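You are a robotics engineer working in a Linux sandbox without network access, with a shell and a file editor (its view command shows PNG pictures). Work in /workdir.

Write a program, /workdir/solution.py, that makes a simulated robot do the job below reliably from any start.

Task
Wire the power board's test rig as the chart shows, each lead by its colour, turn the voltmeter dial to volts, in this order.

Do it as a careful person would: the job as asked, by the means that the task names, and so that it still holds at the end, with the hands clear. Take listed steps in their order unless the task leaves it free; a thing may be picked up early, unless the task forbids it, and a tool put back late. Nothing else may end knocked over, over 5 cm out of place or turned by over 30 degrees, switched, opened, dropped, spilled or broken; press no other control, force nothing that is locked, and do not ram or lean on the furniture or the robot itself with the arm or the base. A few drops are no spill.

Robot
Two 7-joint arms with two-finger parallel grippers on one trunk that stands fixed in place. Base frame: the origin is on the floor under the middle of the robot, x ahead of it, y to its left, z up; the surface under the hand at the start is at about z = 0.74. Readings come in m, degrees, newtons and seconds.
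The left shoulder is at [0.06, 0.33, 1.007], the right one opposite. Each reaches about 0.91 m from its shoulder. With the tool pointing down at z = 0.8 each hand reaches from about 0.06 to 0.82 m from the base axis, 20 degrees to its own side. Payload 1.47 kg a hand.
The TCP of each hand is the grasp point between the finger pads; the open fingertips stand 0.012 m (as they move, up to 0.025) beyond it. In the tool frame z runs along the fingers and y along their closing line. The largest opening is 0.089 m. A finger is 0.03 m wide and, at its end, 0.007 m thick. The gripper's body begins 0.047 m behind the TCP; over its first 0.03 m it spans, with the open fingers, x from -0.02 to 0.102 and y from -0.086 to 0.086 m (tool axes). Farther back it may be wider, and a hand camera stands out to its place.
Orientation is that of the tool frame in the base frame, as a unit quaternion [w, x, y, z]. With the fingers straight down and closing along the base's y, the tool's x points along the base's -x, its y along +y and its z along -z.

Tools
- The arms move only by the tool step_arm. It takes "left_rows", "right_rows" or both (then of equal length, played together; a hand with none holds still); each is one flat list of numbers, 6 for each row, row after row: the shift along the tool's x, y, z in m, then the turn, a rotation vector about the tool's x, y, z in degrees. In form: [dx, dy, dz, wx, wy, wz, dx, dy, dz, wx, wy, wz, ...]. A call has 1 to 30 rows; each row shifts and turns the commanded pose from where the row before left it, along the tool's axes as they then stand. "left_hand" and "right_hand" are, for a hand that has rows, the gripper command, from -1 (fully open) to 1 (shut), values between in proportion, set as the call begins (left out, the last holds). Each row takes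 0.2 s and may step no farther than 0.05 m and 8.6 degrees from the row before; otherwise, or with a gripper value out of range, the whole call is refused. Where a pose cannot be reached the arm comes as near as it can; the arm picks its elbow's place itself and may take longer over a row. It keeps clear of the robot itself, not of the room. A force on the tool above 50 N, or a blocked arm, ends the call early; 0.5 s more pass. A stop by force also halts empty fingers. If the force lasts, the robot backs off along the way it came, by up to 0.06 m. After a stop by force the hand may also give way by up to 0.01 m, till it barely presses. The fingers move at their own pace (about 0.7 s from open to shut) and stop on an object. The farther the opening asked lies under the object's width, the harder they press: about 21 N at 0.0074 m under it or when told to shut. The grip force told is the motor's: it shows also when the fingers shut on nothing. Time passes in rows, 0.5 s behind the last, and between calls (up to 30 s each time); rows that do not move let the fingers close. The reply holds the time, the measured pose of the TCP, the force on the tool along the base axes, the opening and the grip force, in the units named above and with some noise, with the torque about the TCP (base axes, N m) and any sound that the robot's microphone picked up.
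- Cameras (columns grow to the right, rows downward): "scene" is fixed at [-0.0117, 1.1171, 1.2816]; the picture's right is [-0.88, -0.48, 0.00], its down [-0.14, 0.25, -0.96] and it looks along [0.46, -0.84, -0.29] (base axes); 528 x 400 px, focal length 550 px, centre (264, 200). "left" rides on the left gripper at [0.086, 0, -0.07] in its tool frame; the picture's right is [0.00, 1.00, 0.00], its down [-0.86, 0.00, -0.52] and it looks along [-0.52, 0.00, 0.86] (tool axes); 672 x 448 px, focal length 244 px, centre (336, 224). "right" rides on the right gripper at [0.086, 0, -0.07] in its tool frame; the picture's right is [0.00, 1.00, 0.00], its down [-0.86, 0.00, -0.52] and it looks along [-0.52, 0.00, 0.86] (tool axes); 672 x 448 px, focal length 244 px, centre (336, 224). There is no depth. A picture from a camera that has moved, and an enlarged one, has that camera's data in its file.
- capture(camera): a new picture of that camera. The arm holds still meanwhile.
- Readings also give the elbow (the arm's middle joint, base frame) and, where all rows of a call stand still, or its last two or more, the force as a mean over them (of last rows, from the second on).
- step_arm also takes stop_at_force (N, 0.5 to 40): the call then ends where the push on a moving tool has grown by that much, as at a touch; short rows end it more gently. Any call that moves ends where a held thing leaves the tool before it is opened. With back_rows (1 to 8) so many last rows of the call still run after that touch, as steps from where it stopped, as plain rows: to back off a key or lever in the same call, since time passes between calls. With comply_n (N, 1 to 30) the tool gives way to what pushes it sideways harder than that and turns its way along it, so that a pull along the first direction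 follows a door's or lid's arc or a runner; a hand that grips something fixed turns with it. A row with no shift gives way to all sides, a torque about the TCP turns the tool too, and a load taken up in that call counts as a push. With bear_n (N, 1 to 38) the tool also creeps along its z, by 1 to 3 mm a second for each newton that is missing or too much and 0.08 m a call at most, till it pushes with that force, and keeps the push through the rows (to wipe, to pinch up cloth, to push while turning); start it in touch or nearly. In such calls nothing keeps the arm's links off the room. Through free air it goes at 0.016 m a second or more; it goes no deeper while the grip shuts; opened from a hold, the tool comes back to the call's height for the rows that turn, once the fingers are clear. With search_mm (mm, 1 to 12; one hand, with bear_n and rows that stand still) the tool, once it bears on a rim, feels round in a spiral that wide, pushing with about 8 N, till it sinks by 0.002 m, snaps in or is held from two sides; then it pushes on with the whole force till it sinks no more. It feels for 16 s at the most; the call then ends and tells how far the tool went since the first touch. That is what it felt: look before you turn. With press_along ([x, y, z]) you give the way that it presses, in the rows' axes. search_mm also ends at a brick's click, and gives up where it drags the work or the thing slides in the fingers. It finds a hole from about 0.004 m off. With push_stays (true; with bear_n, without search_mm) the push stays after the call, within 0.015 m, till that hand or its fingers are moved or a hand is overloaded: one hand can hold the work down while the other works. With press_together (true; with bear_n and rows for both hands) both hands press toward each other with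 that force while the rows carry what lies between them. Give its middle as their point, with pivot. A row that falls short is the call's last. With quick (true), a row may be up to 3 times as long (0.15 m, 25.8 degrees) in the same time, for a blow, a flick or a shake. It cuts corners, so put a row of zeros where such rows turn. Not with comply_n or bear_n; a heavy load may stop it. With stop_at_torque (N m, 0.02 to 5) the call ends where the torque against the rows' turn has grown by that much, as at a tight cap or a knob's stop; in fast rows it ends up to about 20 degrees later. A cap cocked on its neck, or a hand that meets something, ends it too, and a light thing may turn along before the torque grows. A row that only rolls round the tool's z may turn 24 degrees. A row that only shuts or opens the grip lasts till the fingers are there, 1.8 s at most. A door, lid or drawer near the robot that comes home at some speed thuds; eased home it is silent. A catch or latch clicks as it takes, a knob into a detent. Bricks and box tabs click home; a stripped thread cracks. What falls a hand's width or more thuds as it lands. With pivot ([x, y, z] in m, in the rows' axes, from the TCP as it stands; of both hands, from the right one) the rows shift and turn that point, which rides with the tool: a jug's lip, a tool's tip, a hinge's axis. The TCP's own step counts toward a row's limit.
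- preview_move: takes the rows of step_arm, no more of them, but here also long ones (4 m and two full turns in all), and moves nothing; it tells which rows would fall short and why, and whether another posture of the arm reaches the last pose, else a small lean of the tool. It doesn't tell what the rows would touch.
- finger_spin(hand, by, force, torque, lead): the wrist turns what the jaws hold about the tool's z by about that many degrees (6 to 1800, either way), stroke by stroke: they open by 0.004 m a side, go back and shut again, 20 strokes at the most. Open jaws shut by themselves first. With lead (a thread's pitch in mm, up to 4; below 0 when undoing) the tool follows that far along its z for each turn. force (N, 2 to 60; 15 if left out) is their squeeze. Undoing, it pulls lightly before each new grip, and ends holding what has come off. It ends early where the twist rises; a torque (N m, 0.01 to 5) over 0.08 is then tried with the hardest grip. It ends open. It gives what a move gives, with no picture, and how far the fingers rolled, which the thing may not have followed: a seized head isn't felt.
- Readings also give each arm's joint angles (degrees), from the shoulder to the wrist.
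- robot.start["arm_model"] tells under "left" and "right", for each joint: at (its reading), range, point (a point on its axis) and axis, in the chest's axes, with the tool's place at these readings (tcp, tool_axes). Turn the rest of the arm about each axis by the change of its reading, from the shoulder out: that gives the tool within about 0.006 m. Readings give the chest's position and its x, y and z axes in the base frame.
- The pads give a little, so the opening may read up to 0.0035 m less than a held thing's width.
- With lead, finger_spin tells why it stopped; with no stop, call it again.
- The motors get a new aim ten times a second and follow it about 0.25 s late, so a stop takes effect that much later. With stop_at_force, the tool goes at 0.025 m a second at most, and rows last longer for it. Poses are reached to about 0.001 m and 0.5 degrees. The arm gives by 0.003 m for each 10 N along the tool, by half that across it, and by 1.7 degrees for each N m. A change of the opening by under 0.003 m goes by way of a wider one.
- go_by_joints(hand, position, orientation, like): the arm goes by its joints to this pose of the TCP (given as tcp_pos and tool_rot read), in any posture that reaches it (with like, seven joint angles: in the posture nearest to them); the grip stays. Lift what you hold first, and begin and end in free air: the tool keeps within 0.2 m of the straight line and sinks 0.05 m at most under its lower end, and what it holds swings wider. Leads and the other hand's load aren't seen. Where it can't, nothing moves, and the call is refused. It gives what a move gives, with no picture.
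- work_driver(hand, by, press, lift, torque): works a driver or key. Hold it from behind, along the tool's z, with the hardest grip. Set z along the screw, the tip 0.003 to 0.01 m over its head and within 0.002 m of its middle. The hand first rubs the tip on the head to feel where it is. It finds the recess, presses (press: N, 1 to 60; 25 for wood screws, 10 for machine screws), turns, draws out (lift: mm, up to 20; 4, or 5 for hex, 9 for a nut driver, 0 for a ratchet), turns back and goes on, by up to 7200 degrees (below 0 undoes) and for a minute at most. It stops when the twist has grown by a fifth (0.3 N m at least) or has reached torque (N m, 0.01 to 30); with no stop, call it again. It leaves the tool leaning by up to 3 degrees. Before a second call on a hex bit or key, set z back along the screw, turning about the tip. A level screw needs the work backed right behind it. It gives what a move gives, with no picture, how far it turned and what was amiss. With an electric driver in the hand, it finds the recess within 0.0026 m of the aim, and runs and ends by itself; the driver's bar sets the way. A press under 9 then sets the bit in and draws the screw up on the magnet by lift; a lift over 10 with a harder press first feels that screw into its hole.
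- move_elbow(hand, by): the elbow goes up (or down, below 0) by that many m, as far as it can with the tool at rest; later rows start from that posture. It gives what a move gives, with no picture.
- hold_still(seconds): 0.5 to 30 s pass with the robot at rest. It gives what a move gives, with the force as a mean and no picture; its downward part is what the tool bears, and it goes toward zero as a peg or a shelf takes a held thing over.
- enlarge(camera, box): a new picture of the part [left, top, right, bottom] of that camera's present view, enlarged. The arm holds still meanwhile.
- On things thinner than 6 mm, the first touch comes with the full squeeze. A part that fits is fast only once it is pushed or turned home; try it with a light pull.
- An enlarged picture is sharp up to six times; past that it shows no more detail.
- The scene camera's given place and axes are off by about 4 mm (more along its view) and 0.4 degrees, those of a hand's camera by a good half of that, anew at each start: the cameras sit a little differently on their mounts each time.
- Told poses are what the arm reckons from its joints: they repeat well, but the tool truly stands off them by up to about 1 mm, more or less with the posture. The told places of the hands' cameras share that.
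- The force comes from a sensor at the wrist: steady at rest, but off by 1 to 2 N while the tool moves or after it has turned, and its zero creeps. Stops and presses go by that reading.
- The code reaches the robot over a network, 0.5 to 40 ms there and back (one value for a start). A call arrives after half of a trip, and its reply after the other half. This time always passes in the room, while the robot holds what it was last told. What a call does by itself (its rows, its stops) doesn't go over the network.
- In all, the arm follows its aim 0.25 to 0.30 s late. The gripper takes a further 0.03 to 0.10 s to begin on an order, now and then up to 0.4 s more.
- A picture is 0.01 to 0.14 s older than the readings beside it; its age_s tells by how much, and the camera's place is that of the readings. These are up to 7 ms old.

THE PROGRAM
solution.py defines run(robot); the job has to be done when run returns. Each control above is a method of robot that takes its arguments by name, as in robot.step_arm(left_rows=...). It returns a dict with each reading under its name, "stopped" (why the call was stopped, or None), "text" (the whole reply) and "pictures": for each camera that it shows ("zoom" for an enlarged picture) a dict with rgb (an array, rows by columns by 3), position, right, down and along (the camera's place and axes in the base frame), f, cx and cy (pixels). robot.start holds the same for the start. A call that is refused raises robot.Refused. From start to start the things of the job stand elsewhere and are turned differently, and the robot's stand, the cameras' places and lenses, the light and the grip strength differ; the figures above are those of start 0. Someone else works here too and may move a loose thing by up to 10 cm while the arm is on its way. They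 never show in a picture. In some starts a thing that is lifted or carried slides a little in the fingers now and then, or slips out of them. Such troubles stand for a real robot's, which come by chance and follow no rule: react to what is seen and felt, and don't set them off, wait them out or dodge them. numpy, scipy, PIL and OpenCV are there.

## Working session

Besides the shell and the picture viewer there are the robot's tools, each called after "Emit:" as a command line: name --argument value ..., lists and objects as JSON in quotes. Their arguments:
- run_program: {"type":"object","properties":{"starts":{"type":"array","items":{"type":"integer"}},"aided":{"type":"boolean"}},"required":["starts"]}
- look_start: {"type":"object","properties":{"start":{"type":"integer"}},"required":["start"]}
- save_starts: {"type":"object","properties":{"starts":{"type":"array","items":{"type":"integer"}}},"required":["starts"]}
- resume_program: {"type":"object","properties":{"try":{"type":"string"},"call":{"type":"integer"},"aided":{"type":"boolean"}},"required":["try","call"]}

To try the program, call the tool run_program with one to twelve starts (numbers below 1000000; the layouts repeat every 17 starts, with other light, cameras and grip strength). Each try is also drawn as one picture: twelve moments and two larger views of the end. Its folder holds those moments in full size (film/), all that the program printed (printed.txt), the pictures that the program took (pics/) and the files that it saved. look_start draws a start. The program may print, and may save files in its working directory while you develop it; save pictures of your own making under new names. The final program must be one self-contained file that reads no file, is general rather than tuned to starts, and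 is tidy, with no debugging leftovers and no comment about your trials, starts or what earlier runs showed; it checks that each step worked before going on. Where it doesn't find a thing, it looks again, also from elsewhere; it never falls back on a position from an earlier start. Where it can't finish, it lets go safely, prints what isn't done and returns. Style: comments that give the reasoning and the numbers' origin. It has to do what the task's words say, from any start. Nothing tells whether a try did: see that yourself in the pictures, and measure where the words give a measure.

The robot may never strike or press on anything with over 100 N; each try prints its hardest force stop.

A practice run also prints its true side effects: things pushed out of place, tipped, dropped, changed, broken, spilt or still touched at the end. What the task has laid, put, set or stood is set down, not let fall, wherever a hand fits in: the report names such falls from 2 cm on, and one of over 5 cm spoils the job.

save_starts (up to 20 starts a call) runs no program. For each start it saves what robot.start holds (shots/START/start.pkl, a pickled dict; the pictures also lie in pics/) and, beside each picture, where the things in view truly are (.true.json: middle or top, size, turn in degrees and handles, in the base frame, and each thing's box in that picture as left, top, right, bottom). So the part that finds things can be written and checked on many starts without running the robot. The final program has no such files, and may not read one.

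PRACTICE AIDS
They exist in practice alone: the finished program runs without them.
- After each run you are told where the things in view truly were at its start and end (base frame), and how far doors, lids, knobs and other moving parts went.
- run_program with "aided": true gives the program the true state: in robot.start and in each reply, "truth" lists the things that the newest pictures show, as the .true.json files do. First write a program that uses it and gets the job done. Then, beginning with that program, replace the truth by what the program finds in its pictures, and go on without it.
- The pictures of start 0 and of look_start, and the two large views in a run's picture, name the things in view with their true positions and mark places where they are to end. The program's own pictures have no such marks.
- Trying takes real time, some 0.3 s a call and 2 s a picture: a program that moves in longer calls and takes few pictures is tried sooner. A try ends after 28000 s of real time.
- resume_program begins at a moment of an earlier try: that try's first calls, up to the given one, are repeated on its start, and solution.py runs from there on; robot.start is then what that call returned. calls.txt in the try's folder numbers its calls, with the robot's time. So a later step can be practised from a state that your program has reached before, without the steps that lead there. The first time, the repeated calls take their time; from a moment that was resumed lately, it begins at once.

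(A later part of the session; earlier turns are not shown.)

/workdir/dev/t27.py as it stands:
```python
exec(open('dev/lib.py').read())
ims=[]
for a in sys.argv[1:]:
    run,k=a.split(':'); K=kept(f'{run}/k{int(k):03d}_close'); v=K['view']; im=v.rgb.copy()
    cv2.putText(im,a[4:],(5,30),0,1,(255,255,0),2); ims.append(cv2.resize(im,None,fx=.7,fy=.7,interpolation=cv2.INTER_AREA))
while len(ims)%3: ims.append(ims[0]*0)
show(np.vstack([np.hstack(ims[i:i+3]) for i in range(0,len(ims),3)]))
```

```bash
cd /workdir && export OMP_NUM_THREADS=1; sed -n '471,500p' runs/021_start55/log.txt | sed 's/stopped in row/STOP/; s/: changed by as much.*//; s/; the commanded.*//; s/the right tool went since the first touch/went/; s/ j\[[^]]*\]//' | cut -c1-150 | tail -22; python dev/t27.py 021_start55:40 021_start55:43 021_start55:52 019_start38:20 019_start44:26 019_start42:58; cp /tmp/a.png /tmp/b.png; python dev/seq.py 021_start55 36 62 0.7
```

```text
  1007.4 r [-224.5 -355.2   26.9] yaw -96 F[0.1, 0.0, 0.3] o23.6 STOP 9 
  touch -0.1
  1008.2 r [-224.6 -355.2   26.9] yaw -96 F[0.2, 0.0, 0.2] o23.6 
  1009.4 r [-224.6 -355.2   27. ] yaw -96 F[-0.1, 0.0, 0.3] o12.0 
  1023.4 r [ -58.6 -148.7   73.8] yaw 0 F[-0.1, 0.7, 1.8] o12.0 
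  1025.2 r [ -45.3 -149.3   62.7] yaw 0 F[0.1, 0.3, 0.0] o12.0 
  1027.3 r [ -37.2 -148.4   63. ] yaw 0 F[0.2, 0.4, 0.8] o12.0 STOP 8 
  1045.0 r [ -25.9 -147.2   60.9] yaw 0 F[-9.6, 0.1, 0.9] o12.0 went: [0.0055, 0.0016, -0.0018]
  1061.8 r [ -25.  -146.1   63.5] yaw 1 F[-5.8, 3.1, -11.1] o12.0 went: [0.0008, 0.001, 0.0027]
  depth [ 2.  -2.9 -0.6] False
  FAIL not plugged in
  1064.4 r [ -43.4 -146.4   72. ] yaw 0 F[-0.2, -0.2, 0.1] o0.0 STOP 11 : the held thing left the tool
  1065.4 r [ -43.2 -146.3   71.9] yaw 0 F[-0.3, 0.1, 0.2] o20.8 
  1066.6 r [ -43.8 -146.5   88.1] yaw 0 F[-0.1, 0.0, -0.2] o20.8 
  1067.6 r [ -43.8 -146.4   88.1] yaw 0 F[0.1, -0.1, -0.2] o32.0 
  1069.8 r [ -45.4 -146.1  128.5] yaw 0 F[0.2, -0.2, -0.1] o32.0 
  1077.2 r [ -60.7 -146.2  300.5] yaw 0 F[-0.1, 0.1, -0.2] o32.0 
  1079.3 l [-170.6  299.5  390.4] yaw -0 F[-0.2, -0.8, -0.1] o32.4 
  1079.3 r [-170.  -300.7  389.5] yaw 0 F[0.3, -0.1, 0.1] o32.0 
keep k053_survey
SURVEY {'red': [2, 0], 'yellow': [1, 5], 'green': [8, 10], 'blue': [3, 6], 'black': [9, 11]} [] 5
  1083.7 l [-54.  344.  221.9] yaw -0 F[-0.4, -1.3, 0.0] o32.4 
```

```bash
cd /workdir && ls src dev old && wc -l src/*.py && cat src/00_head.py
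```

```text
dev:
base.py
build.sh
cal7.pkl
close.py
exp1.py
fit.py
fseq.py
geo.py
lay.py
lib.py
mont.py
ok.py
one.py
resume.py
seq.py
short.sed
sub.py
sum.py
t1.py
t10.py
t11.py
t12.py
t13.py
t14.py
t15.py
t16.py
t17.py
t18.py
t19.py
t2.py
t20.py
t21.py
t22.py
t23.py
t24.py
t25.py
t26.py
t27.py
t3.py
t4.py
t5.py
t6.py
t7.py
t8.py
t9.py

old:
final_020.py
src_012
src_016
src_018
src_019
src_020

src:
00_head.py
05_debug.py
10_geometry.py
20_calibrate.py
30_rig.py
40_read.py
45_dial.py
50_leads.py
55_grips.py
60_plan.py
70_body.py
80_job.py
    12 src/00_head.py
    21 src/05_debug.py
   113 src/10_geometry.py
    51 src/20_calibrate.py
    82 src/30_rig.py
   122 src/40_read.py
    62 src/45_dial.py
   291 src/50_leads.py
   146 src/55_grips.py
   308 src/60_plan.py
   159 src/70_body.py
   464 src/80_job.py
  1831 total
"""Wire the power board's test rig as its chart shows, then turn the voltmeter's dial to VOLTS.

1. The hand cameras find how they sit on their mounts, measure the row of sockets and read the boxes' print.
2. The chart is read: each coloured bar names its two sockets in the words of that print.
3. Plug after plug, from a new look each time: trace the leads, choose the plug that leaves the others most
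   free, look at it closely, grip it and push it in till it snaps. A plug that is covered or out of reach
   is first freed by shifting a lead. When all show in their sockets, each is pressed home once more.
4. The dial is turned by its bar and looked at again, and a last look checks the wiring.

Lengths are in m, angles in degrees and forces in N. The sizes of the things and of the gripper were
measured in the cameras' pictures, the sockets' forces with the wrist's sensor. No place is assumed.
"""
```

```bash
cd /workdir && cat src/80_job.py
```

```text
# ---------------------------------------------------------------- the job

def apart(a, b):
    """Between stops (x, y, yaw) of a way; a degree counts as 1 mm."""
    return np.linalg.norm((a - b) * [1, 1, 0.001], axis=-1)


class Job:
    def __init__(self, robot):
        self.body = Body(robot)
        self.sockets = self.level = self.table = self.legend = None     # the rig, once it is found
        self.wiring, self.wired = {}, {}     # for each colour the sockets that the chart names, and those seen filled
        self.entered = {}                    # the sockets that a plug was pushed into, and whether it snapped
        self.failures = []                   # (colour, place, weight) of grips that came to nothing
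        self.chance = np.random.default_rng(0)

    @staticmethod
    def pair(x, y, z, lean=0.0):
        """A pose for each hand, mirrored about y = 0."""
        return {hand: (np.array([x, SIDE[hand] * y, z]), tool_axes(0, lean)) for hand in HANDS}

    def find_rig(self):
        """Finds the sockets, makes their row the working frame and reads the words on the boxes."""
        body = self.body
        for x, y, z, lean in ((0.33, 0.16, 1.05, 30), (0.30, 0.26, 1.0, 35), (0.38, 0.14, 1.1, 20)):
            for hand, pose in self.pair(x, y, z, lean).items():
                body.go_by_joints(hand, *pose)
            body.call("step_arm", left_rows=[0.0] * 12, right_rows=[0.0] * 12, left_hand=-1, right_hand=-1)
            shots = [(hand, body.glance(hand)) for hand in HANDS]
            body.calibrate()
            row = find_socket_row([view.remounted(body.mounts[hand].error) for hand, view in shots])
            if len(row) >= 8:
                break
        else:
            raise Trouble("the rig's sockets weren't found")
        body.origin, body.axes = row_frame(row)
        shots, sharp = [(hand, view.within(body.origin, body.axes)) for hand, view in shots], []
        level, half = np.median(row[:, 2]), np.ptp(row[:, 1]) / 2
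        for number, y in enumerate((0.13, half - 0.055, 0.21, half)):
            body.move_both(self.pair(-0.12, y, level + 0.148, 30))
            for hand in HANDS:
                shots.append((hand, body.glance(hand)))
                face = corners([0], SIDE[hand] * y + np.array([-0.16, 0.16]), [level - 0.06, level + 0.065])
                sharp.append((hand, body.enlarge(hand, face)))
            if number and body.calibrate():
                sockets = measure_sockets(shots + sharp, body.mounts, level)
                note("rig", len(row), len(sockets), np.round(row[:, 1], 3))  #DBG
                if len(sockets) >= (len(row) if number < 3 else 2 * len(COLOURS)):
                    break
        else:
            raise Trouble("the sockets couldn't be measured")
        origin, axes = row_frame(sockets)
        body.origin, body.axes = body.origin + body.axes @ origin, body.axes @ axes
        self.sockets = (sockets - origin) @ axes
        self.level = self.sockets[:, 2].mean()
        self.table = self.level - SOCKET_HEIGHT
        self.legend = Legend([view.remounted(body.mounts[hand].error).within(origin, axes) for hand, view in sharp],
                             self.sockets)
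        keep("rig", origin=body.origin, axes=body.axes, sockets=self.sockets, errors={h: m.error for h, m in body.mounts.items()}, sharp=[view.remounted(body.mounts[hand].error).within(origin, axes) for hand, view in sharp])  #DBG

    def read_wiring(self):
        """{colour: its two sockets}, as the chart has it."""
        ends = {}
        chart = corners([CHART_X], [-0.32, 0.32], self.level + np.array([0.05, 0.42]))
        for x, y, rise in ((-0.15, 0.13, 0.39), (-0.2, 0.22, 0.42), (-0.11, 0.16, 0.33)):
            self.body.move_both(self.pair(x, y, self.level + rise, 55))
            for hand in HANDS:
                view = self.body.look(hand, chart)
                keep("chart", view=view)  #DBG
                ends.update(read_chart(view, self.legend))
                if len(set(ends.values())) == 2 * len(COLOURS):
                    return {colour: (ends[colour, 0], ends[colour, 1]) for colour in COLOURS}
        raise Trouble("the chart couldn't be read")

    def survey(self, number=0):
        """Both hands look down on the table; a higher number looks from elsewhere."""
        y, x = ((0.21, -0.19), (0.3, -0.17), (0.14, -0.22))[number % 3]
        poses, views = self.pair(x, y, self.table + 0.39), []
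        self.body.move_both(poses)
        for hand in HANDS:
            self.body.unwind(hand, *poses[hand])
        for hand in HANDS:
            half = corners([-0.39, 0.02], SIDE[hand] * np.array([-0.09, y + 0.28]), [self.table])
            views.append(self.body.look(hand, half))
        table = TableMap(views, self.table)
        self.wired = {colour: [s for s in sockets if s in self.entered and table.shows_plug(colour, self.sockets[s])]
                      for colour, sockets in self.wiring.items()}
        bench = self.bench(table)
        keep("survey", views=views, table=self.table, leads=bench.leads, wired=self.wired, failures=self.failures)  #DBG
        note("SURVEY", self.wired, [(l.colour, l.found) for l in bench.leads if not all(l.found)], len(bench.leads))  #DBG
        return bench

    def bench(self, table):
        leads = [find_lead(table, colour, self.wired[colour], self.sockets) for colour in COLOURS]
        shoulders = {hand: self.body.shoulder(hand)[:2] for hand in HANDS}
        return Bench(table, [lead for lead in leads if lead], self.sockets, self.wiring, shoulders, self.failures)

    def go_alone(self, hand, position, axes, yaw=0.0):
        """One hand goes to its work while the other goes aside."""
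        aside = self.body.from_base([0.33, -SIDE[hand] * 0.45, 1.1]), tool_axes()
        self.body.move_both({hand: (position, axes), other(hand): aside}, **{hand: yaw})

    def nearer_hand(self, point):
        return "left" if (self.body.origin + self.body.axes @ point)[1] > 0 else "right"

    def blame(self, grip, why, weight=0.6):
        """Remember a place where a grip came to nothing, so that the next plan tries something else."""
        note("  FAIL", why)  #DBG
        self.failures.append((grip.lead.colour, grip.place, weight))

    def look_closely(self, bench, grip):
        """The same grip as seen from right above it, where the hand then stays; or None."""
        hand, pose = grip.hand, hand_pose(grip.place, self.table + 0.11, grip.yaw, grip.lean)
        self.go_alone(hand, pose[0] + 0.07 * Z, pose[1], grip.yaw)
        if not self.body.settle(hand, *pose, opening=0.024):
            return self.blame(grip, "no way to the look")
        square = corners((-0.04, 0.04), (-0.055, 0.055), [0]) @ turn(Z, grip.yaw).T
        view = self.body.look(hand, square + [*grip.place, self.table])
        bench.table.add(view, grip.place)
        bench, grips = self.bench(bench.table), []
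        keep("close", view=view, place=grip.place, leads=bench.leads)  #DBG
        for lead in bench.leads:
            for turned in (lead, lead.flipped()) if lead.colour == grip.lead.colour else ():
                nodes = PLUG_NODES if grip.thickness > 0.01 else CABLE_NODES
                nodes = [n for n in nodes if np.linalg.norm(at_nodes(turned.chain, n) - grip.place) < 0.018]
                if grip.thickness < 0.01 or turned.found[0] and turned.homes[0] is None:
                    grips += bench.grips(turned, nodes, [(hand, grip.laps)], grip.lean)
        grips = [each for each in grips if abs(each.yaw - grip.yaw) < 45 and each.risk < SAFE + 0.2]
        return min(grips, key=lambda each: each.risk) if grips else self.blame(grip, "not there or not free")

    def lower_to_table(self, hand, grip, place, yaw):
        """Down till the fingertips touch; returns the pinch's height then, or None if they are caught early."""
        # With a lean the fingertips' rear edge is the lower one.
        expected = self.table + 0.006 + FINGER_HALF_WIDTH * np.sin(np.radians(grip.lean))
        near, axes = hand_pose(place, expected + 0.006, yaw, grip.lean)
        if not self.body.settle(hand, near, axes, step=0.005, stop_at_force=4):
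            return None
        self.body.shift(hand, -0.011 * Z, step=0.001, stop_at_force=2.5)
        position, axes = self.body.pose(hand)
        height = (position + PINCH * axes[:, 2])[2]
        note("  touch", round((height - expected) * 1000, 1))  #DBG
        return height if height < expected + 0.0028 else None       # a cable under a finger is 4 mm

    def take(self, grip):
        """Grip the lead; returns the pinch's height as it lay, or None with the hand empty."""
        body, hand = self.body, grip.hand
        body.move(hand, *hand_pose(grip.place, self.table + 0.06, grip.yaw, grip.lean), opening=grip.opening, step=0.02)
        height = self.lower_to_table(hand, grip, grip.place, grip.yaw)
        if height is None:
            return self.blame(grip, "landed on something")
        body.shift(hand, 0.0005 * Z)
        body.set_fingers(hand, 0.0)
        if not self.holds(grip):
            body.set_fingers(hand, grip.opening)
            return self.blame(grip, "empty or too much", 0.3)
        return height

    def holds(self, grip):
        """The pads give, so a 4 mm cable reads 3 mm and a plug 12; a second cable adds 3 or more."""
        return -0.0022 < self.body.opening(grip.hand) - grip.thickness < 0.0015

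    def carry(self, grip, way, height):
        """Lift and go this way, but no farther than the lead follows freely; returns whether it got there."""
        for _ in range(3):
            start = self.stand(grip.hand)
            route = [hand_pose(stop[:2], height, stop[2], grip.lean) for stop in (start, *way)]
            # A hooked lead doubles the pull, and 10 N draw a plug. The sensor may be 2 N off in motion.
            if self.body.follow({grip.hand: route}, step=0.02, stop_at_force=3.5):
                return self.holds(grip)
            if not self.holds(grip) or apart(self.stand(grip.hand), start) < 0.01:
                break
            way = way[apart(way, self.stand(grip.hand)).argmin():]
        return False

    def pinch(self, hand):
        position, axes = self.body.pose(hand)
        return position + PINCH * axes[:, 2]

    def stand(self, hand):
        """The hand's (x, y, yaw), as ways give it."""
        return np.r_[self.pinch(hand)[:2], self.body.yaw(hand)]

    def retreat(self, grip, way, height, count):
        """Back by so many stops of the way that the hand has come."""
        way = np.vstack([[*grip.place, grip.yaw], way])
        back = way[:max(apart(way, self.stand(grip.hand)).argmin(), 1)][::-1]
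        if self.body.opening(grip.hand) > 0.001:
            self.carry(grip, back[:count], height)

    def set_down(self, grip):
        if self.body.opening(grip.hand) > 0.001:
            stand = self.stand(grip.hand)
            self.lower_to_table(grip.hand, grip, stand[:2], stand[2])
        self.body.set_fingers(grip.hand, grip.thickness + 0.009)

    def rise(self, hand):
        """Up, and back from the bulb, to where no loop of cable reaches.

        A cable that leans on a finger rides up with it and locks there once it is taut. So at a pull the
        hand gives way, toward the sockets if the sensor is in doubt; the steeper cable then slips off."""
        body, low = self.body, self.body.pose(hand)[0][2]
        if low > self.table + 0.27:
            return
        for x, z in ((-0.03, low + 0.016), (-0.045, low + 0.056), (-0.06, self.table + 0.3)):
            for _ in range(6):
                position = body.pose(hand)[0]
                if body.move(hand, [min(position[0], x), position[1], z], step=0.01, stop_at_force=3):
                    break
                note("  PULL", np.round(body.force(hand), 1))  #DBG
                position = body.pose(hand)[0] + 0.025 * unit(body.force(hand) * [1, 1, 0] + X)
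                position[0] = min(position[0], farthest(body.yaw(hand), 0.0))
                body.move(hand, position, step=0.01, stop_at_force=5)
            if 0.016 < body.opening(hand) < 0.028:      # just over the leads, so that no plug sticks between them
                body.set_fingers(hand, 0.032)

    def push_home(self, grip, socket, height):
        """From before the socket till the plug snaps in; returns whether it is fast."""
        body, hand = self.body, grip.hand

        def pose(gap):
            return hand_pose(grip.before(self.sockets[socket], gap), height, 0.0, LEAN)

        if not body.settle(hand, *pose(0.007), step=0.005, stop_at_force=6) or not self.holds(grip):
            return False
        body.heard = ""
        # The 15 mm pin slides in with up to 6 N, so more is the rim; its last 5 mm take 10 N.
        if body.move(hand, *pose(-0.008), step=0.002, stop_at_force=9):
            body.move(hand, *pose(-0.026), step=0.001, stop_at_force=18)
        for width in (5, 8):
            if "snap" not in body.heard and self.holds(grip):
                body.move(hand, still=1, bear_n=14, search_mm=width, press_along=(body.pose(hand)[1].T @ X).tolist())
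        note("  depth", np.round((pose(-0.015)[0] - body.pose(hand)[0]) * 1000, 1), "snap" in body.heard)  #DBG
        return "snap" in body.heard

    def plug_in(self, bench, grip, socket):
        grip = self.look_closely(bench, grip)
        if grip is None:
            return False
        way = grip.way_to_socket(self.sockets[socket])
        ends = [(grip.place, 0.006, grip.yaw), (way[4, :2], CARRY_LIFT, way[4, 2]),
                (grip.before(self.sockets[socket], -0.02), SOCKET_HEIGHT, 0.0)]
        if not self.body.in_reach(grip.hand, [hand_pose(p, self.table + z, yaw, LEAN) for p, z, yaw in ends]):
            return self.blame(grip, "out of reach")
        height = self.take(grip)
        if height is None:
            return False
        if grip.pinned:     # a cable over the pin would be lifted and carried along
            self.carry(grip, grip.way_to(grip.place - 0.035 * heading(grip.yaw), grip.yaw, 1), height + 0.003)
        level = height + SOCKET_HEIGHT - 0.006      # the plug's axis lay 6 mm over the table, wherever the hand was
        fast = self.carry(grip, way, height + CARRY_LIFT) and self.push_home(grip, socket, level)
        position = self.pinch(grip.hand)
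        if position[0] > grip.before(self.sockets[socket], 0.0)[0]:
            self.entered[socket] = fast
        if fast:
            self.body.set_fingers(grip.hand, 0.02)
            return True
        self.blame(grip, "not plugged in", 0.3)
        if position[0] > way[-1, 0] and self.body.opening(grip.hand) > 0.001:
            self.body.shift(grip.hand, (way[-1, 0] - position[0]) * X, step=0.003, stop_at_force=25)
        self.retreat(grip, way, height + CARRY_LIFT, len(way))      # to where it lay, which was free
        self.set_down(grip)
        return False

    def at_socket(self, socket, back, up):
        """The hand's pose for gripping the plug in this socket, or so far off it."""
        place = [PIN - PLUG_NODES[0] * LINK - back, self.sockets[socket, 1]]
        return hand_pose(place, self.level + up, 0.0, LEAN)

    def take_wired(self, hand, socket):
        """Grip the plug that is in this socket; returns whether the hand holds it."""
        body, above = self.body, self.at_socket(socket, 0.031, 0.06)
        if body.pose(hand)[0][2] > self.table + 0.2:
            self.rise(other(hand))
            self.go_alone(hand, above[0] + 0.1 * Z, above[1])
        body.move(hand, *above, opening=0.022, step=0.02, stop_at_force=5)
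        body.move(hand, *self.at_socket(socket, 0.008, 0.014), step=0.01, stop_at_force=5)
        if not body.settle(hand, *self.at_socket(socket, 0.001, 0.001), step=0.004, stop_at_force=5):
            return False
        body.set_fingers(hand, 0.0)
        if body.opening(hand) < 0.009:
            del self.entered[socket]    # what showed there lies on the table
            body.set_fingers(hand, 0.02)
        return socket in self.entered

    def press_home(self, socket):
        """Grip a wired plug again and push it to its stop; returns whether it is there.

        Only friction holds the plugs, so moving one lead may have eased another's plug out a little."""
        body, hand, travel = self.body, self.nearer_hand(self.sockets[socket]), np.inf
        for _ in range(3):
            if self.take_wired(hand, socket):
                body.shift(hand, 0.016 * X, step=0.001, stop_at_force=16)
                travel = (body.pose(hand)[0] - self.at_socket(socket, 0.001, 0.001)[0])[0]
                body.set_fingers(hand, 0.02)
            note("  pressed", socket, round(travel * 1000, 1))  #DBG
            body.move(hand, *self.at_socket(socket, 0.031, 0.06), step=0.01, stop_at_force=8)
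            if travel < 0.004 or socket not in self.entered:    # on a longer way the fingers may meet the box first
                break
        return travel < 0.004

    def lay_elsewhere(self, grip, way, height):
        arrived = self.carry(grip, way, height)
        if not arrived:
            self.retreat(grip, way, height, 1)      # a taut cable would spring from the fingers
        self.set_down(grip)
        return arrived or self.blame(grip, "shift cut short", 0.2)

    def unplug(self, socket, grip, way):
        """Draw a plug from its socket, and its lead after it along this way."""
        if not self.take_wired(grip.hand, socket):
            return False
        self.body.move(grip.hand, *self.at_socket(socket, 0.025, 0.001), step=0.002, stop_at_force=25)
        if self.body.opening(grip.hand) < 0.009:
            self.body.set_fingers(grip.hand, 0.02)
            return False
        del self.entered[socket]
        return self.lay_elsewhere(grip, np.vstack([[*grip.place, grip.yaw], way]), self.level + 0.011)

    def shift_lead(self, bench, planned, way):
        grip = self.look_closely(bench, planned)
        if grip is None:
            return False
        way = grip.way_to(way[-1, :2] + grip.place - planned.place, way[-1, 2] + grip.yaw - planned.yaw, 5)
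        stops = np.r_[grip.place, grip.yaw], way[2], way[-1]
        if not self.body.in_reach(grip.hand, [hand_pose(stop[:2], self.table + 0.006, stop[2], 0.0) for stop in stops]):
            return self.blame(grip, "out of reach", 0.3)
        height = self.take(grip)
        return height is not None and self.lay_elsewhere(grip, way, height + SHIFT_LIFT)

    def next_step(self, bench, stalled):
        """Wire the best plug that is free or well worth freeing; returns whether the step worked.

        Linked leads are parted before more cables cover them. Freeing a plug takes up to three steps; where
        twice as many have passed (stalled counts them), its lead is taken out to be begun again."""
        choices, shifts = bench.next_plugs(), []
        if stalled % 7 < 3:
            if draws := bench.unlinkings(self.chance):
                _, g, w = min(draws, key=cost_of); note("DRAW", g.lead.colour, g.node, g.hand, np.round(g.place * 1000), round(g.yaw), np.round(w[-1] * [1000, 1000, 1]), round(_, 2))  #DBG
                keep("shift", lead=g.lead, node=g.node, place=g.place, yaw=g.yaw, way=w, foreseen=g.foreseen)  #DBG
                return self.shift_lead(bench, *min(draws, key=cost_of)[1:])
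            choices.sort(key=lambda choice: len(bench.holders(choice[0].lead)))
        elif stalled % 7 == 6:
            lead = choices[0][0].lead
            if draws := bench.unpluggings(lead, self.chance):
                _, g, w = min(draws, key=cost_of); note("UNPLUG", g.lead.colour, g.node, g.hand, np.round(g.place * 1000), round(g.yaw), np.round(w[-1] * [1000, 1000, 1]), round(_, 2))  #DBG
                keep("shift", lead=g.lead, node=g.node, place=g.place, yaw=g.yaw, way=w, foreseen=g.foreseen)  #DBG
                return self.unplug(lead.homes[1], *min(draws, key=cost_of)[1:])
        for grip, socket in choices:
            note("WIRE", grip.lead.colour, socket, grip.hand, np.round(grip.place, 3), round(grip.yaw), round(grip.risk, 2))  #DBG
            if grip.risk < SAFE:
                keep("wire", lead=grip.lead, socket=socket)  #DBG
                return self.plug_in(bench, grip, socket)
            shifts = sorted(shifts + bench.shifts(grip.lead, socket, self.chance), key=cost_of)
            if shifts and shifts[0][0] < -0.2:
                break
        if not shifts:
            return self.blame(choices[0][0], "nothing frees it")
        _, g, w = shifts[0]; note("SHIFT", g.lead.colour, g.node, g.hand, np.round(g.place * 1000), round(g.yaw), np.round(w[-1] * [1000, 1000, 1]), round(_, 2))  #DBG
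        keep("shift", lead=g.lead, node=g.node, place=g.place, yaw=g.yaw, way=w, foreseen=g.foreseen)  #DBG
        return self.shift_lead(bench, *shifts[0][1:])

    def wire(self):
        """Plug after plug, each chosen from a new look at the table, till the look shows all of them in."""
        self.wiring, idle, stalled, unpressed = self.read_wiring(), 0, 0, None
        for _ in range(60):     # ten plugs, each with several tries and helping moves
            before, bench = self.wired, self.survey(idle)
            stalled = stalled + 1 if self.wired == before else 0
            if self.unwired():
                unpressed = None
                worked = any(None in lead.homes for lead in bench.leads) and self.next_step(bench, stalled)
            elif unpressed is None or unpressed and idle < 3:
                sockets = unpressed or sorted(itertools.chain(*self.wired.values()))
                unpressed = [socket for socket in sockets if not self.press_home(socket)]
                worked = not unpressed
            elif all(self.entered[socket] for socket in unpressed):     # out of the fingers' reach, but it snapped
                return
            else:
                raise Trouble("a plug can't be pressed home")
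            for hand in HANDS:
                self.rise(hand)
            idle = 0 if worked else idle + 1
            fade = 0.5 if worked else 0.9      # a step that worked has changed how things lie
            self.failures = [(colour, place, weight * fade) for colour, place, weight in self.failures]
        raise Trouble("not wired: " + self.unwired())

    def look_at_dial(self, hand, guess):
        for aside, back in ((0.05, 0.01), (0.08, 0.04)):
            views = []
            for side in (1, -1):
                self.body.move(hand, guess + [-back, side * aside, 0.135], tool_axes(), still=1)
                views.append(self.body.look(hand, guess + corners([-0.05, 0.05], [-0.09, 0.09], [-0.01])))
            keep("dial", views=views, guess=guess)  #DBG
            dial = measure_dial(views, guess)
            if dial is not None:
                return dial
        raise Trouble("the dial wasn't made out")

    def turn_dial(self):
        """Turn the dial by its bar till the pointer stands at VOLTS, as a look afterwards shows."""
        body, meter = self.body, self.legend.title_likeness(Word.typeset("METER")).argmax()
        guess = self.sockets[self.legend.box == meter].mean(0) + [0.04, 0, 0.078]
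        hand = self.nearer_hand(guess)
        self.go_alone(hand, guess + [-0.05, 0, 0.2], tool_axes())
        for tries_left in range(4, -1, -1):
            centre, pointer, volts = self.look_at_dial(hand, guess)
            note("DIAL", np.round(centre, 4), round(pointer, 1), round(volts, 1))  #DBG
            if abs(wrap(volts - pointer)) < 7:
                return
            if not tries_left:
                raise Trouble("the dial doesn't stay at VOLTS")
            # The bar is the same from both ends: take it from the one that leaves the wrist room.
            yaw = wrap(2 * pointer) / 2
            yaws = np.linspace(yaw, yaw + wrap(volts - pointer), 7)
            # Tipped back by 10 degrees, about the rig's y, the hand clears the display behind the dial.
            turns = [turn(Y, -10) @ tool_axes(each) for each in yaws]
            route = [(centre - 0.003 * Z - 0.017 * axes[:, 2], axes) for axes in turns]
            (position, axes), back = route[0], -0.03 * route[0][1][:, 2]
            body.move(hand, position + 3 * back, axes, opening=0.026)
            over = body.settle(hand, position + back, axes, step=0.02)
            if over and body.move(hand, position, step=0.005, stop_at_force=5):
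                body.set_fingers(hand, 0.007)       # 5 mm under the bar's width: a light grip
                if body.opening(hand) > 0.009:
                    body.follow({hand: route[1:]}, still=1, stop_at_force=15)
                body.set_fingers(hand, 0.018)
            body.shift(hand, 3 * back, step=0.01, stop_at_force=10)

    def check_wiring(self):
        """The last look; it also leaves both hands well clear of the rig."""
        for number in range(3):
            self.survey(number)
            if not self.unwired():
                return
        raise Trouble("not in any more: " + self.unwired())

    def unwired(self):
        return ", ".join(colour for colour in COLOURS if len(self.wired[colour]) < 2)

    def let_go(self):
        """A hand that is still down sets down what it may hold, opens and rises."""
        for hand in HANDS:
            if self.table is not None and self.body.pose(hand)[0][2] < self.table + 0.2:
                if 0.001 < self.body.opening(hand) < 0.014:
                    self.body.shift(hand, (self.table - self.pinch(hand)[2]) * Z, step=0.002, stop_at_force=3)
                self.body.set_fingers(hand, 0.02)
                self.rise(hand)


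def run(robot):
    if robot.start["time"] > 5: r = dict(robot.step_arm(left_rows=[0] * 30, right_rows=[0] * 30, left_hand=-1, right_hand=-1)); r["pictures"] = {h: robot.capture(camera=h)["pictures"][h] for h in HANDS}; robot.start = r  #DBG
    job = Job(robot)
    steps = [("finding the rig", job.find_rig), ("wiring the leads", job.wire),
             ("turning the dial to volts", job.turn_dial), ("checking the wiring", job.check_wiring)]
    for number, (_, step) in enumerate(steps):
        try:
            step()
        except Exception as trouble:     # whatever it is, the hands have to let go
            import traceback; traceback.print_exc()  #DBG
            with contextlib.suppress(robot.Refused):
                job.let_go()
            print(f"Not done: {', '.join(name for name, _ in steps[number:])} ({trouble}).")
            return
    print("All five leads are wired as the chart shows, and the dial is at VOLTS.")
```

View /tmp/b.png

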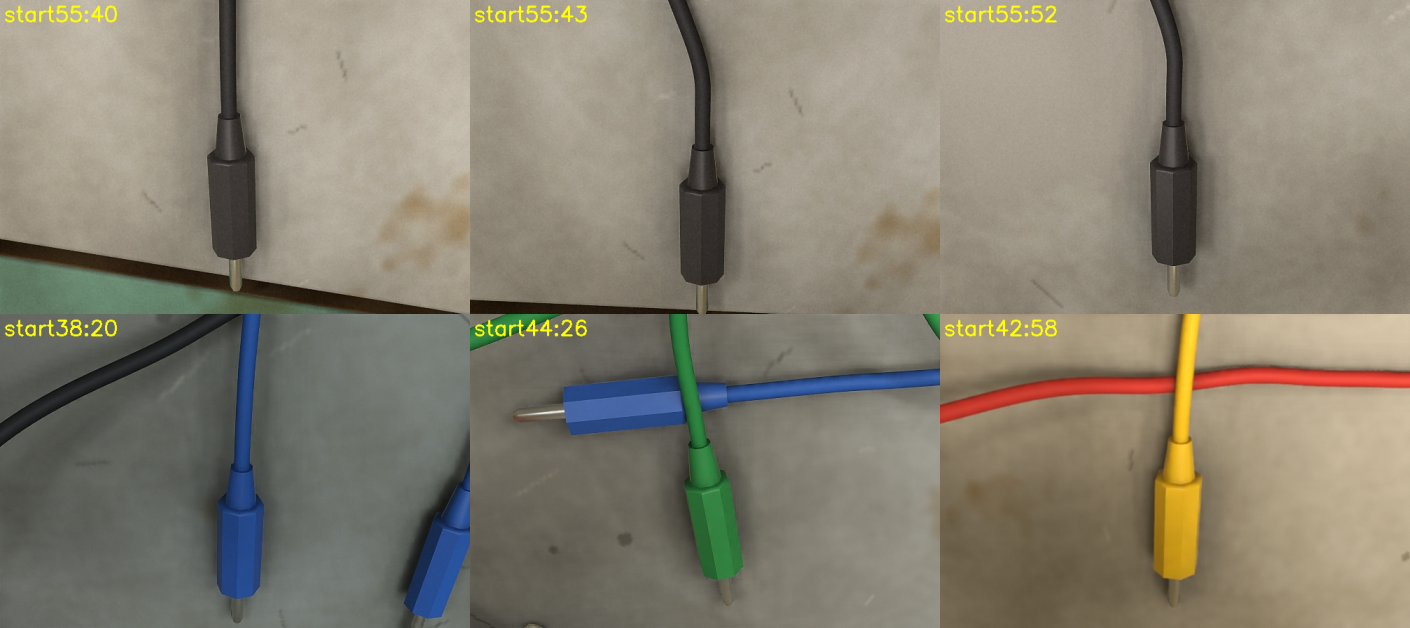

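```bash
cd /workdir && cat src/05_debug.py src/10_geometry.py src/70_body.py
```

```text
import pickle as _pk, re as _re  #DBG
_LOG, _N = [], [0, 0]  #DBG
def note(*a):  #DBG
    if not _LOG: _LOG.append(open("log.txt", "w"))  #DBG
    print(*a, file=_LOG[0], flush=True)  #DBG
def _plain(v):  #DBG
    if isinstance(v, View): return {"VIEW": (v.rgb, v.position, v.axes, v.lens)}  #DBG
    if isinstance(v, Lead): return {"LEAD": (v.colour, v.chain, v.homes, v.found, v.shows)}  #DBG
    if isinstance(v, dict): return {k: _plain(x) for k, x in v.items()}  #DBG
    if isinstance(v, (list, tuple)): return type(v)(_plain(x) for x in v)  #DBG
    return v  #DBG
def keep(name, **things):  #DBG
    _N[0] += 1; note("keep", f"k{_N[0]:03d}_{name}")  #DBG
    _pk.dump(_plain(things), open(f"k{_N[0]:03d}_{name}.pkl", "wb"))  #DBG
def trace(body, control, arguments, reply):  #DBG
    extra = [l for l in reply["text"].split("\n") if not l.startswith(("time", "left_", "right_", "chest", "stops so", "left joints", "right joints"))]  #DBG
    extra = _re.sub(r"the force on the tool |\(the readings are from after the stop\)|\((left|right) hand\)", "", " ".join(extra))[:170]  #DBG
    for h in HANDS:  #DBG
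        if h + "_rows" in arguments or arguments.get("hand") == h:  #DBG
            p, R = body.pose(h)  #DBG
            note(f"  {reply['time']:.1f} {h[0]} {np.round((p - [0, 0, 0.74]) * 1000, 1)} yaw {yaw_of(-R[:, 0]):.0f} F{reply[h + '_contact_force']} o{reply[h + '_opening'] * 1000:.1f} j{np.round(reply[h + '_joint angles']).astype(int)[[0, 1, 2, 4, 6]]}", extra)  #DBG
import contextlib
import itertools
from dataclasses import dataclass, replace

import cv2
import numpy as np
from scipy import ndimage, optimize
from scipy.spatial import cKDTree
from scipy.spatial.transform import Rotation

HANDS = ("left", "right")
SIDE = {"left": 1, "right": -1}
X, Y, Z = np.eye(3)


class Trouble(Exception):
    """A step that the job depends on can't be done."""


# ---------------------------------------------------------------- geometry

def turn(axis, degrees):
    return Rotation.from_rotvec(np.radians(degrees) * axis).as_matrix()


def tool_axes(yaw=0.0, lean=0.0):
    """Fingers down with the camera behind them, tips leaning ahead by lean, all turned by yaw."""
    return turn(Z, yaw) @ turn(Y, -lean) @ np.diag([-1.0, 1.0, -1.0])


def heading(yaw):
    return np.stack([np.cos(np.radians(yaw)), np.sin(np.radians(yaw))], -1)


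def yaw_of(vector):
    return np.degrees(np.arctan2(vector[..., 1], vector[..., 0]))


def wrap(degrees):
    return (degrees + 180.0) % 360.0 - 180.0


def unit(vector):
    return vector / (np.linalg.norm(vector, axis=-1, keepdims=True) + 1e-12)


def local(points, origin, yaw):
    """Table points as (along, across) of a line through origin."""
    c, s = heading(yaw)
    return (points - origin) @ np.array([[c, -s], [s, c]])


def corners(xs, ys, zs):
    return np.array(list(itertools.product(xs, ys, zs)))


@dataclass
class View:
    """A picture with its pinhole camera; the rows of axes are its right, down and along."""
    rgb: np.ndarray
    position: np.ndarray
    axes: np.ndarray
    lens: np.ndarray

    @classmethod
    def of(cls, picture):
        # The told centre counts from the picture's corner, array indices from a pixel's middle.
        f, cx, cy = picture["f"], picture["cx"] - 0.5, picture["cy"] - 0.5
        axes = Rotation.from_matrix([picture[k] for k in ("right", "down", "along")]).as_matrix()
        return cls(np.asarray(picture["rgb"]), np.array(picture["position"], float), axes,
                   np.array([[f, 0, cx], [0, f, cy], [0, 0, 1.0]]))

    def remounted(self, error):
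        """With the mount's error put right: a shift (m) and a turn (rad) in the camera's axes."""
        axes = Rotation.from_rotvec(error[3:]).as_matrix().T @ self.axes
        return View(self.rgb, self.position + error[:3] @ self.axes, axes, self.lens)

    def within(self, origin, axes):
        """The same view in a frame that has this origin and these axes (as columns)."""
        return View(self.rgb, (self.position - origin) @ axes, self.axes @ axes, self.lens)

    def project(self, points):
        seen = (np.asarray(points) - self.position) @ (self.lens @ self.axes).T
        return seen[..., :2] / seen[..., 2:]

    def onto_level(self, points, z):
        """Where the lines of sight through these points meet the height z."""
        rays = points - self.position
        return self.position + rays * ((z - self.position[2]) / rays[..., 2])[..., None]

    def flatten(self, origin, across, down, size):
        """The picture laid on a plane, with a mask of what it covers.

        origin is the first pixel's place, across and down are one pixel's steps."""
        warp = self.lens @ self.axes @ np.column_stack([across, down, origin - self.position])
        flat = cv2.warpPerspective(self.rgb.astype(np.float32), warp, size, borderMode=cv2.BORDER_REPLICATE,
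                                   flags=cv2.INTER_CUBIC | cv2.WARP_INVERSE_MAP)
        seen = cv2.warpPerspective(np.ones(self.rgb.shape[:2], np.uint8), warp, size,
                                   flags=cv2.INTER_NEAREST | cv2.WARP_INVERSE_MAP)
        columns, rows = np.arange(size[0]), np.arange(size[1])[:, None]
        ahead = warp[2, 0] * columns + warp[2, 1] * rows + warp[2, 2] > 0
        return np.maximum(flat, 0.0), (seen > 0) & ahead


def peaks(score, least, apart):
    """Local maxima as (column, row, score), refined by a parabola to a part of a pixel."""
    top = (score == cv2.dilate(score, np.ones((apart, apart), np.uint8))) & (score > least)
    found = []
    for row, column in np.argwhere(top[1:-1, 1:-1]) + 1:
        lines = score[row, column - 1:column + 2], score[row - 1:row + 2, column]
        du, dv = ((a - c) / (2 * (a - 2 * b + c) - 1e-9) for a, b, c in lines)
        found.append((column + du, row + dv, score[row, column]))
    return found


# ---------------------------------------------------------------- the robot

WIDEST = 0.0887
POSTURE = [50, -18, -20, 105, -5, 90, -150]    # elbow up, the wrist wound so that it can turn outward


def other(hand):
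    return HANDS[1 - HANDS.index(hand)]


def rotation_of(quaternion):
    return Rotation.from_quat(np.roll(quaternion, -1)).as_matrix()


def rows_between(start, goal, step, degrees):
    """step_arm rows for a straight, evenly turning move between two (position, axes)."""
    spin = Rotation.from_matrix(start[1].T @ goal[1]).as_rotvec()
    shift = start[1].T @ (goal[0] - start[0])
    count = int(max(1, np.ceil(np.linalg.norm(shift) / step), np.ceil(np.degrees(np.linalg.norm(spin)) / degrees)))
    return [[*Rotation.from_rotvec(-spin * i / count).apply(shift / count), *np.degrees(spin / count)]
            for i in range(count)]


def rows_through(poses, step, degrees):
    return [row for start, goal in zip(poses, poses[1:]) for row in rows_between(start, goal, step, degrees)]


class Body:
    """Arms and hand cameras in a working frame: first the base's, later the rig's.

    Every move is reckoned from the measured pose, so what a stop or a sag leaves behind doesn't add up."""

    def __init__(self, robot):
        self.robot, self.readings, self.heard = robot, dict(robot.start), ""
        self.origin, self.axes = np.zeros(3), np.eye(3)
        self.finger_views = {hand: [self.in_tool(hand, robot.start["pictures"][hand])] for hand in HANDS}
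        self.mounts = {}

    def call(self, control, **arguments):
        """Returns whether the call ran through without being stopped."""
        reply = getattr(self.robot, control)(**arguments)
        self.readings.update(reply)
        self.heard += reply["text"]
        trace(self, control, arguments, reply)  #DBG
        return not reply["stopped"]

    def pose(self, hand):
        return ((np.array(self.readings[hand + "_tcp_pos"]) - self.origin) @ self.axes,
                self.axes.T @ rotation_of(self.readings[hand + "_tool_rot"]))

    def opening(self, hand):
        return self.readings[hand + "_opening"]

    def force(self, hand):
        return np.array(self.readings[hand + "_contact_force"]) @ self.axes

    def from_base(self, point):
        return (np.array(point) - self.origin) @ self.axes

    def shoulder(self, hand):
        return self.from_base([0.06, SIDE[hand] * 0.33, 1.007])

    def yaw(self, hand):
        """The hand's yaw, in the lap that the last joint shows: at -178 degrees the hand faces along its arm."""
        position, axes = self.pose(hand)
        rough = yaw_of(position - self.shoulder(hand)) + SIDE[hand] * (self.readings[hand + "_joint angles"][6] + 178)
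        return rough + wrap(yaw_of(-axes[:, 0]) - rough)

    def follow(self, routes, step=0.04, still=0, **options):
        """Through the poses of {hand: [(position, axes), ...]}; returns whether nothing stopped it."""
        rows = {hand: rows_through([self.pose(hand), *route], step, 8.0) for hand, route in routes.items()}
        count = max(map(len, rows.values())) + still
        rows = {hand + "_rows": each + [[0.0] * 6] * (count - len(each)) for hand, each in rows.items()}
        parts = ({key: np.ravel(each[i:i + 30]).tolist() for key, each in rows.items()} for i in range(0, count, 30))
        return all(self.call("step_arm", **part, **options) for part in parts)

    def move(self, hand, position=None, axes=None, opening=None, **options):
        """A straight move; what is left out stays as it is."""
        now = self.pose(hand)
        if opening is not None:
            options[hand + "_hand"] = float(1 - 2 * opening / WIDEST)
        goal = now[0] if position is None else np.array(position, float), now[1] if axes is None else axes
        return self.follow({hand: [goal]}, **options)

    def set_fingers(self, hand, opening):
        self.call("step_arm", **{hand + "_rows": [0.0] * 6, hand + "_hand": float(1 - 2 * opening / WIDEST)})

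    def shift(self, hand, by, **options):
        return self.move(hand, self.pose(hand)[0] + by, **options)

    def settle(self, hand, position, axes, **options):
        """Move, then take out what the arm falls short by; returns whether it got within 2 mm."""
        for _ in range(3):
            if not self.move(hand, position, axes, still=2, **options):
                return False
            if np.linalg.norm(self.pose(hand)[0] - position) < 0.0008:
                break
        return np.linalg.norm(self.pose(hand)[0] - position) < 0.002

    def move_both(self, goals, **yaws):
        """Both hands at once through free air, to {hand: (position, axes)}.

        Each wrist winds to the yaw given for its hand, else to 0, also where that is the long way round."""
        routes = {}
        for hand, (position, axes) in goals.items():
            start, swing = self.pose(hand)[0], yaws.get(hand, 0.0) - self.yaw(hand)
            routes[hand] = [(position + to_go * (start - position), turn(Z, -to_go * swing) @ axes)
                            for to_go in np.linspace(1, 0, 2 + int(abs(swing) / 90))[1:]]
        return self.follow(routes, still=1)

    def go_by_joints(self, hand, position, axes):
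        quaternion = np.roll(Rotation.from_matrix(self.axes @ axes).as_quat(), 1)
        try:
            return self.call("go_by_joints", hand=hand, position=(self.origin + self.axes @ position).tolist(),
                             orientation=quaternion.tolist(), like=POSTURE)
        except self.robot.Refused:
            return self.move(hand, position, axes)

    def unwind(self, hand, position, axes):
        """With the upper arm upright, the first and third joints creep against each other toward their ends."""
        crept = abs(self.readings[hand + "_joint angles"][2] - POSTURE[2]) > 20
        if crept or np.linalg.norm(self.pose(hand)[0] - position) > 0.01:
            self.go_by_joints(hand, position, axes)

    def in_reach(self, hand, poses):
        rows = rows_through([self.pose(hand), *poses], np.inf, np.inf)
        text = self.robot.preview_move(**{hand + "_rows": np.ravel(rows).tolist()})["text"]
        if "fall short" in text: note("preview", text[:400])  #DBG
        return "fall short" not in text

    def in_tool(self, hand, picture):
        return View.of(picture).within(np.array(self.readings[hand + "_tcp_pos"]),
                                       rotation_of(self.readings[hand + "_tool_rot"]))

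    def calibrate(self):
        self.mounts = {hand: Mount(views) for hand, views in self.finger_views.items()}
        return all(mount.sure for mount in self.mounts.values())

    def glance(self, hand):
        """The whole picture as told, taken with the fingers wide open; it also serves to find the mount."""
        picture = self.robot.capture(camera=hand)["pictures"][hand]
        self.finger_views[hand].append(self.in_tool(hand, picture))
        return View.of(picture).within(self.origin, self.axes)

    def enlarge(self, hand, points):
        """A picture as told that these points just fit in, as far as the camera's field allows."""
        position, axes = self.pose(hand)
        camera = self.mounts[hand].camera()
        pixels, size = camera.project((np.array(points) - position) @ axes), np.array(camera.rgb.shape[::-1])
        low, high = np.clip(pixels.min(0), 0, size), np.clip(pixels.max(0), 0, size)
        span = size * np.clip(((high - low) / size).max(), 1 / 6, 1)     # the picture's shape; sharp to six times
        corner = np.clip((low + high - span) / 2, 0, size - span)
        box = np.round(np.r_[corner, corner + span]).astype(int).tolist()
        return View.of(self.robot.enlarge(camera=hand, box=box)["pictures"]["zoom"]).within(self.origin, self.axes)

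    def look(self, hand, points):
        return self.enlarge(hand, points).remounted(self.mounts[hand].error)
```

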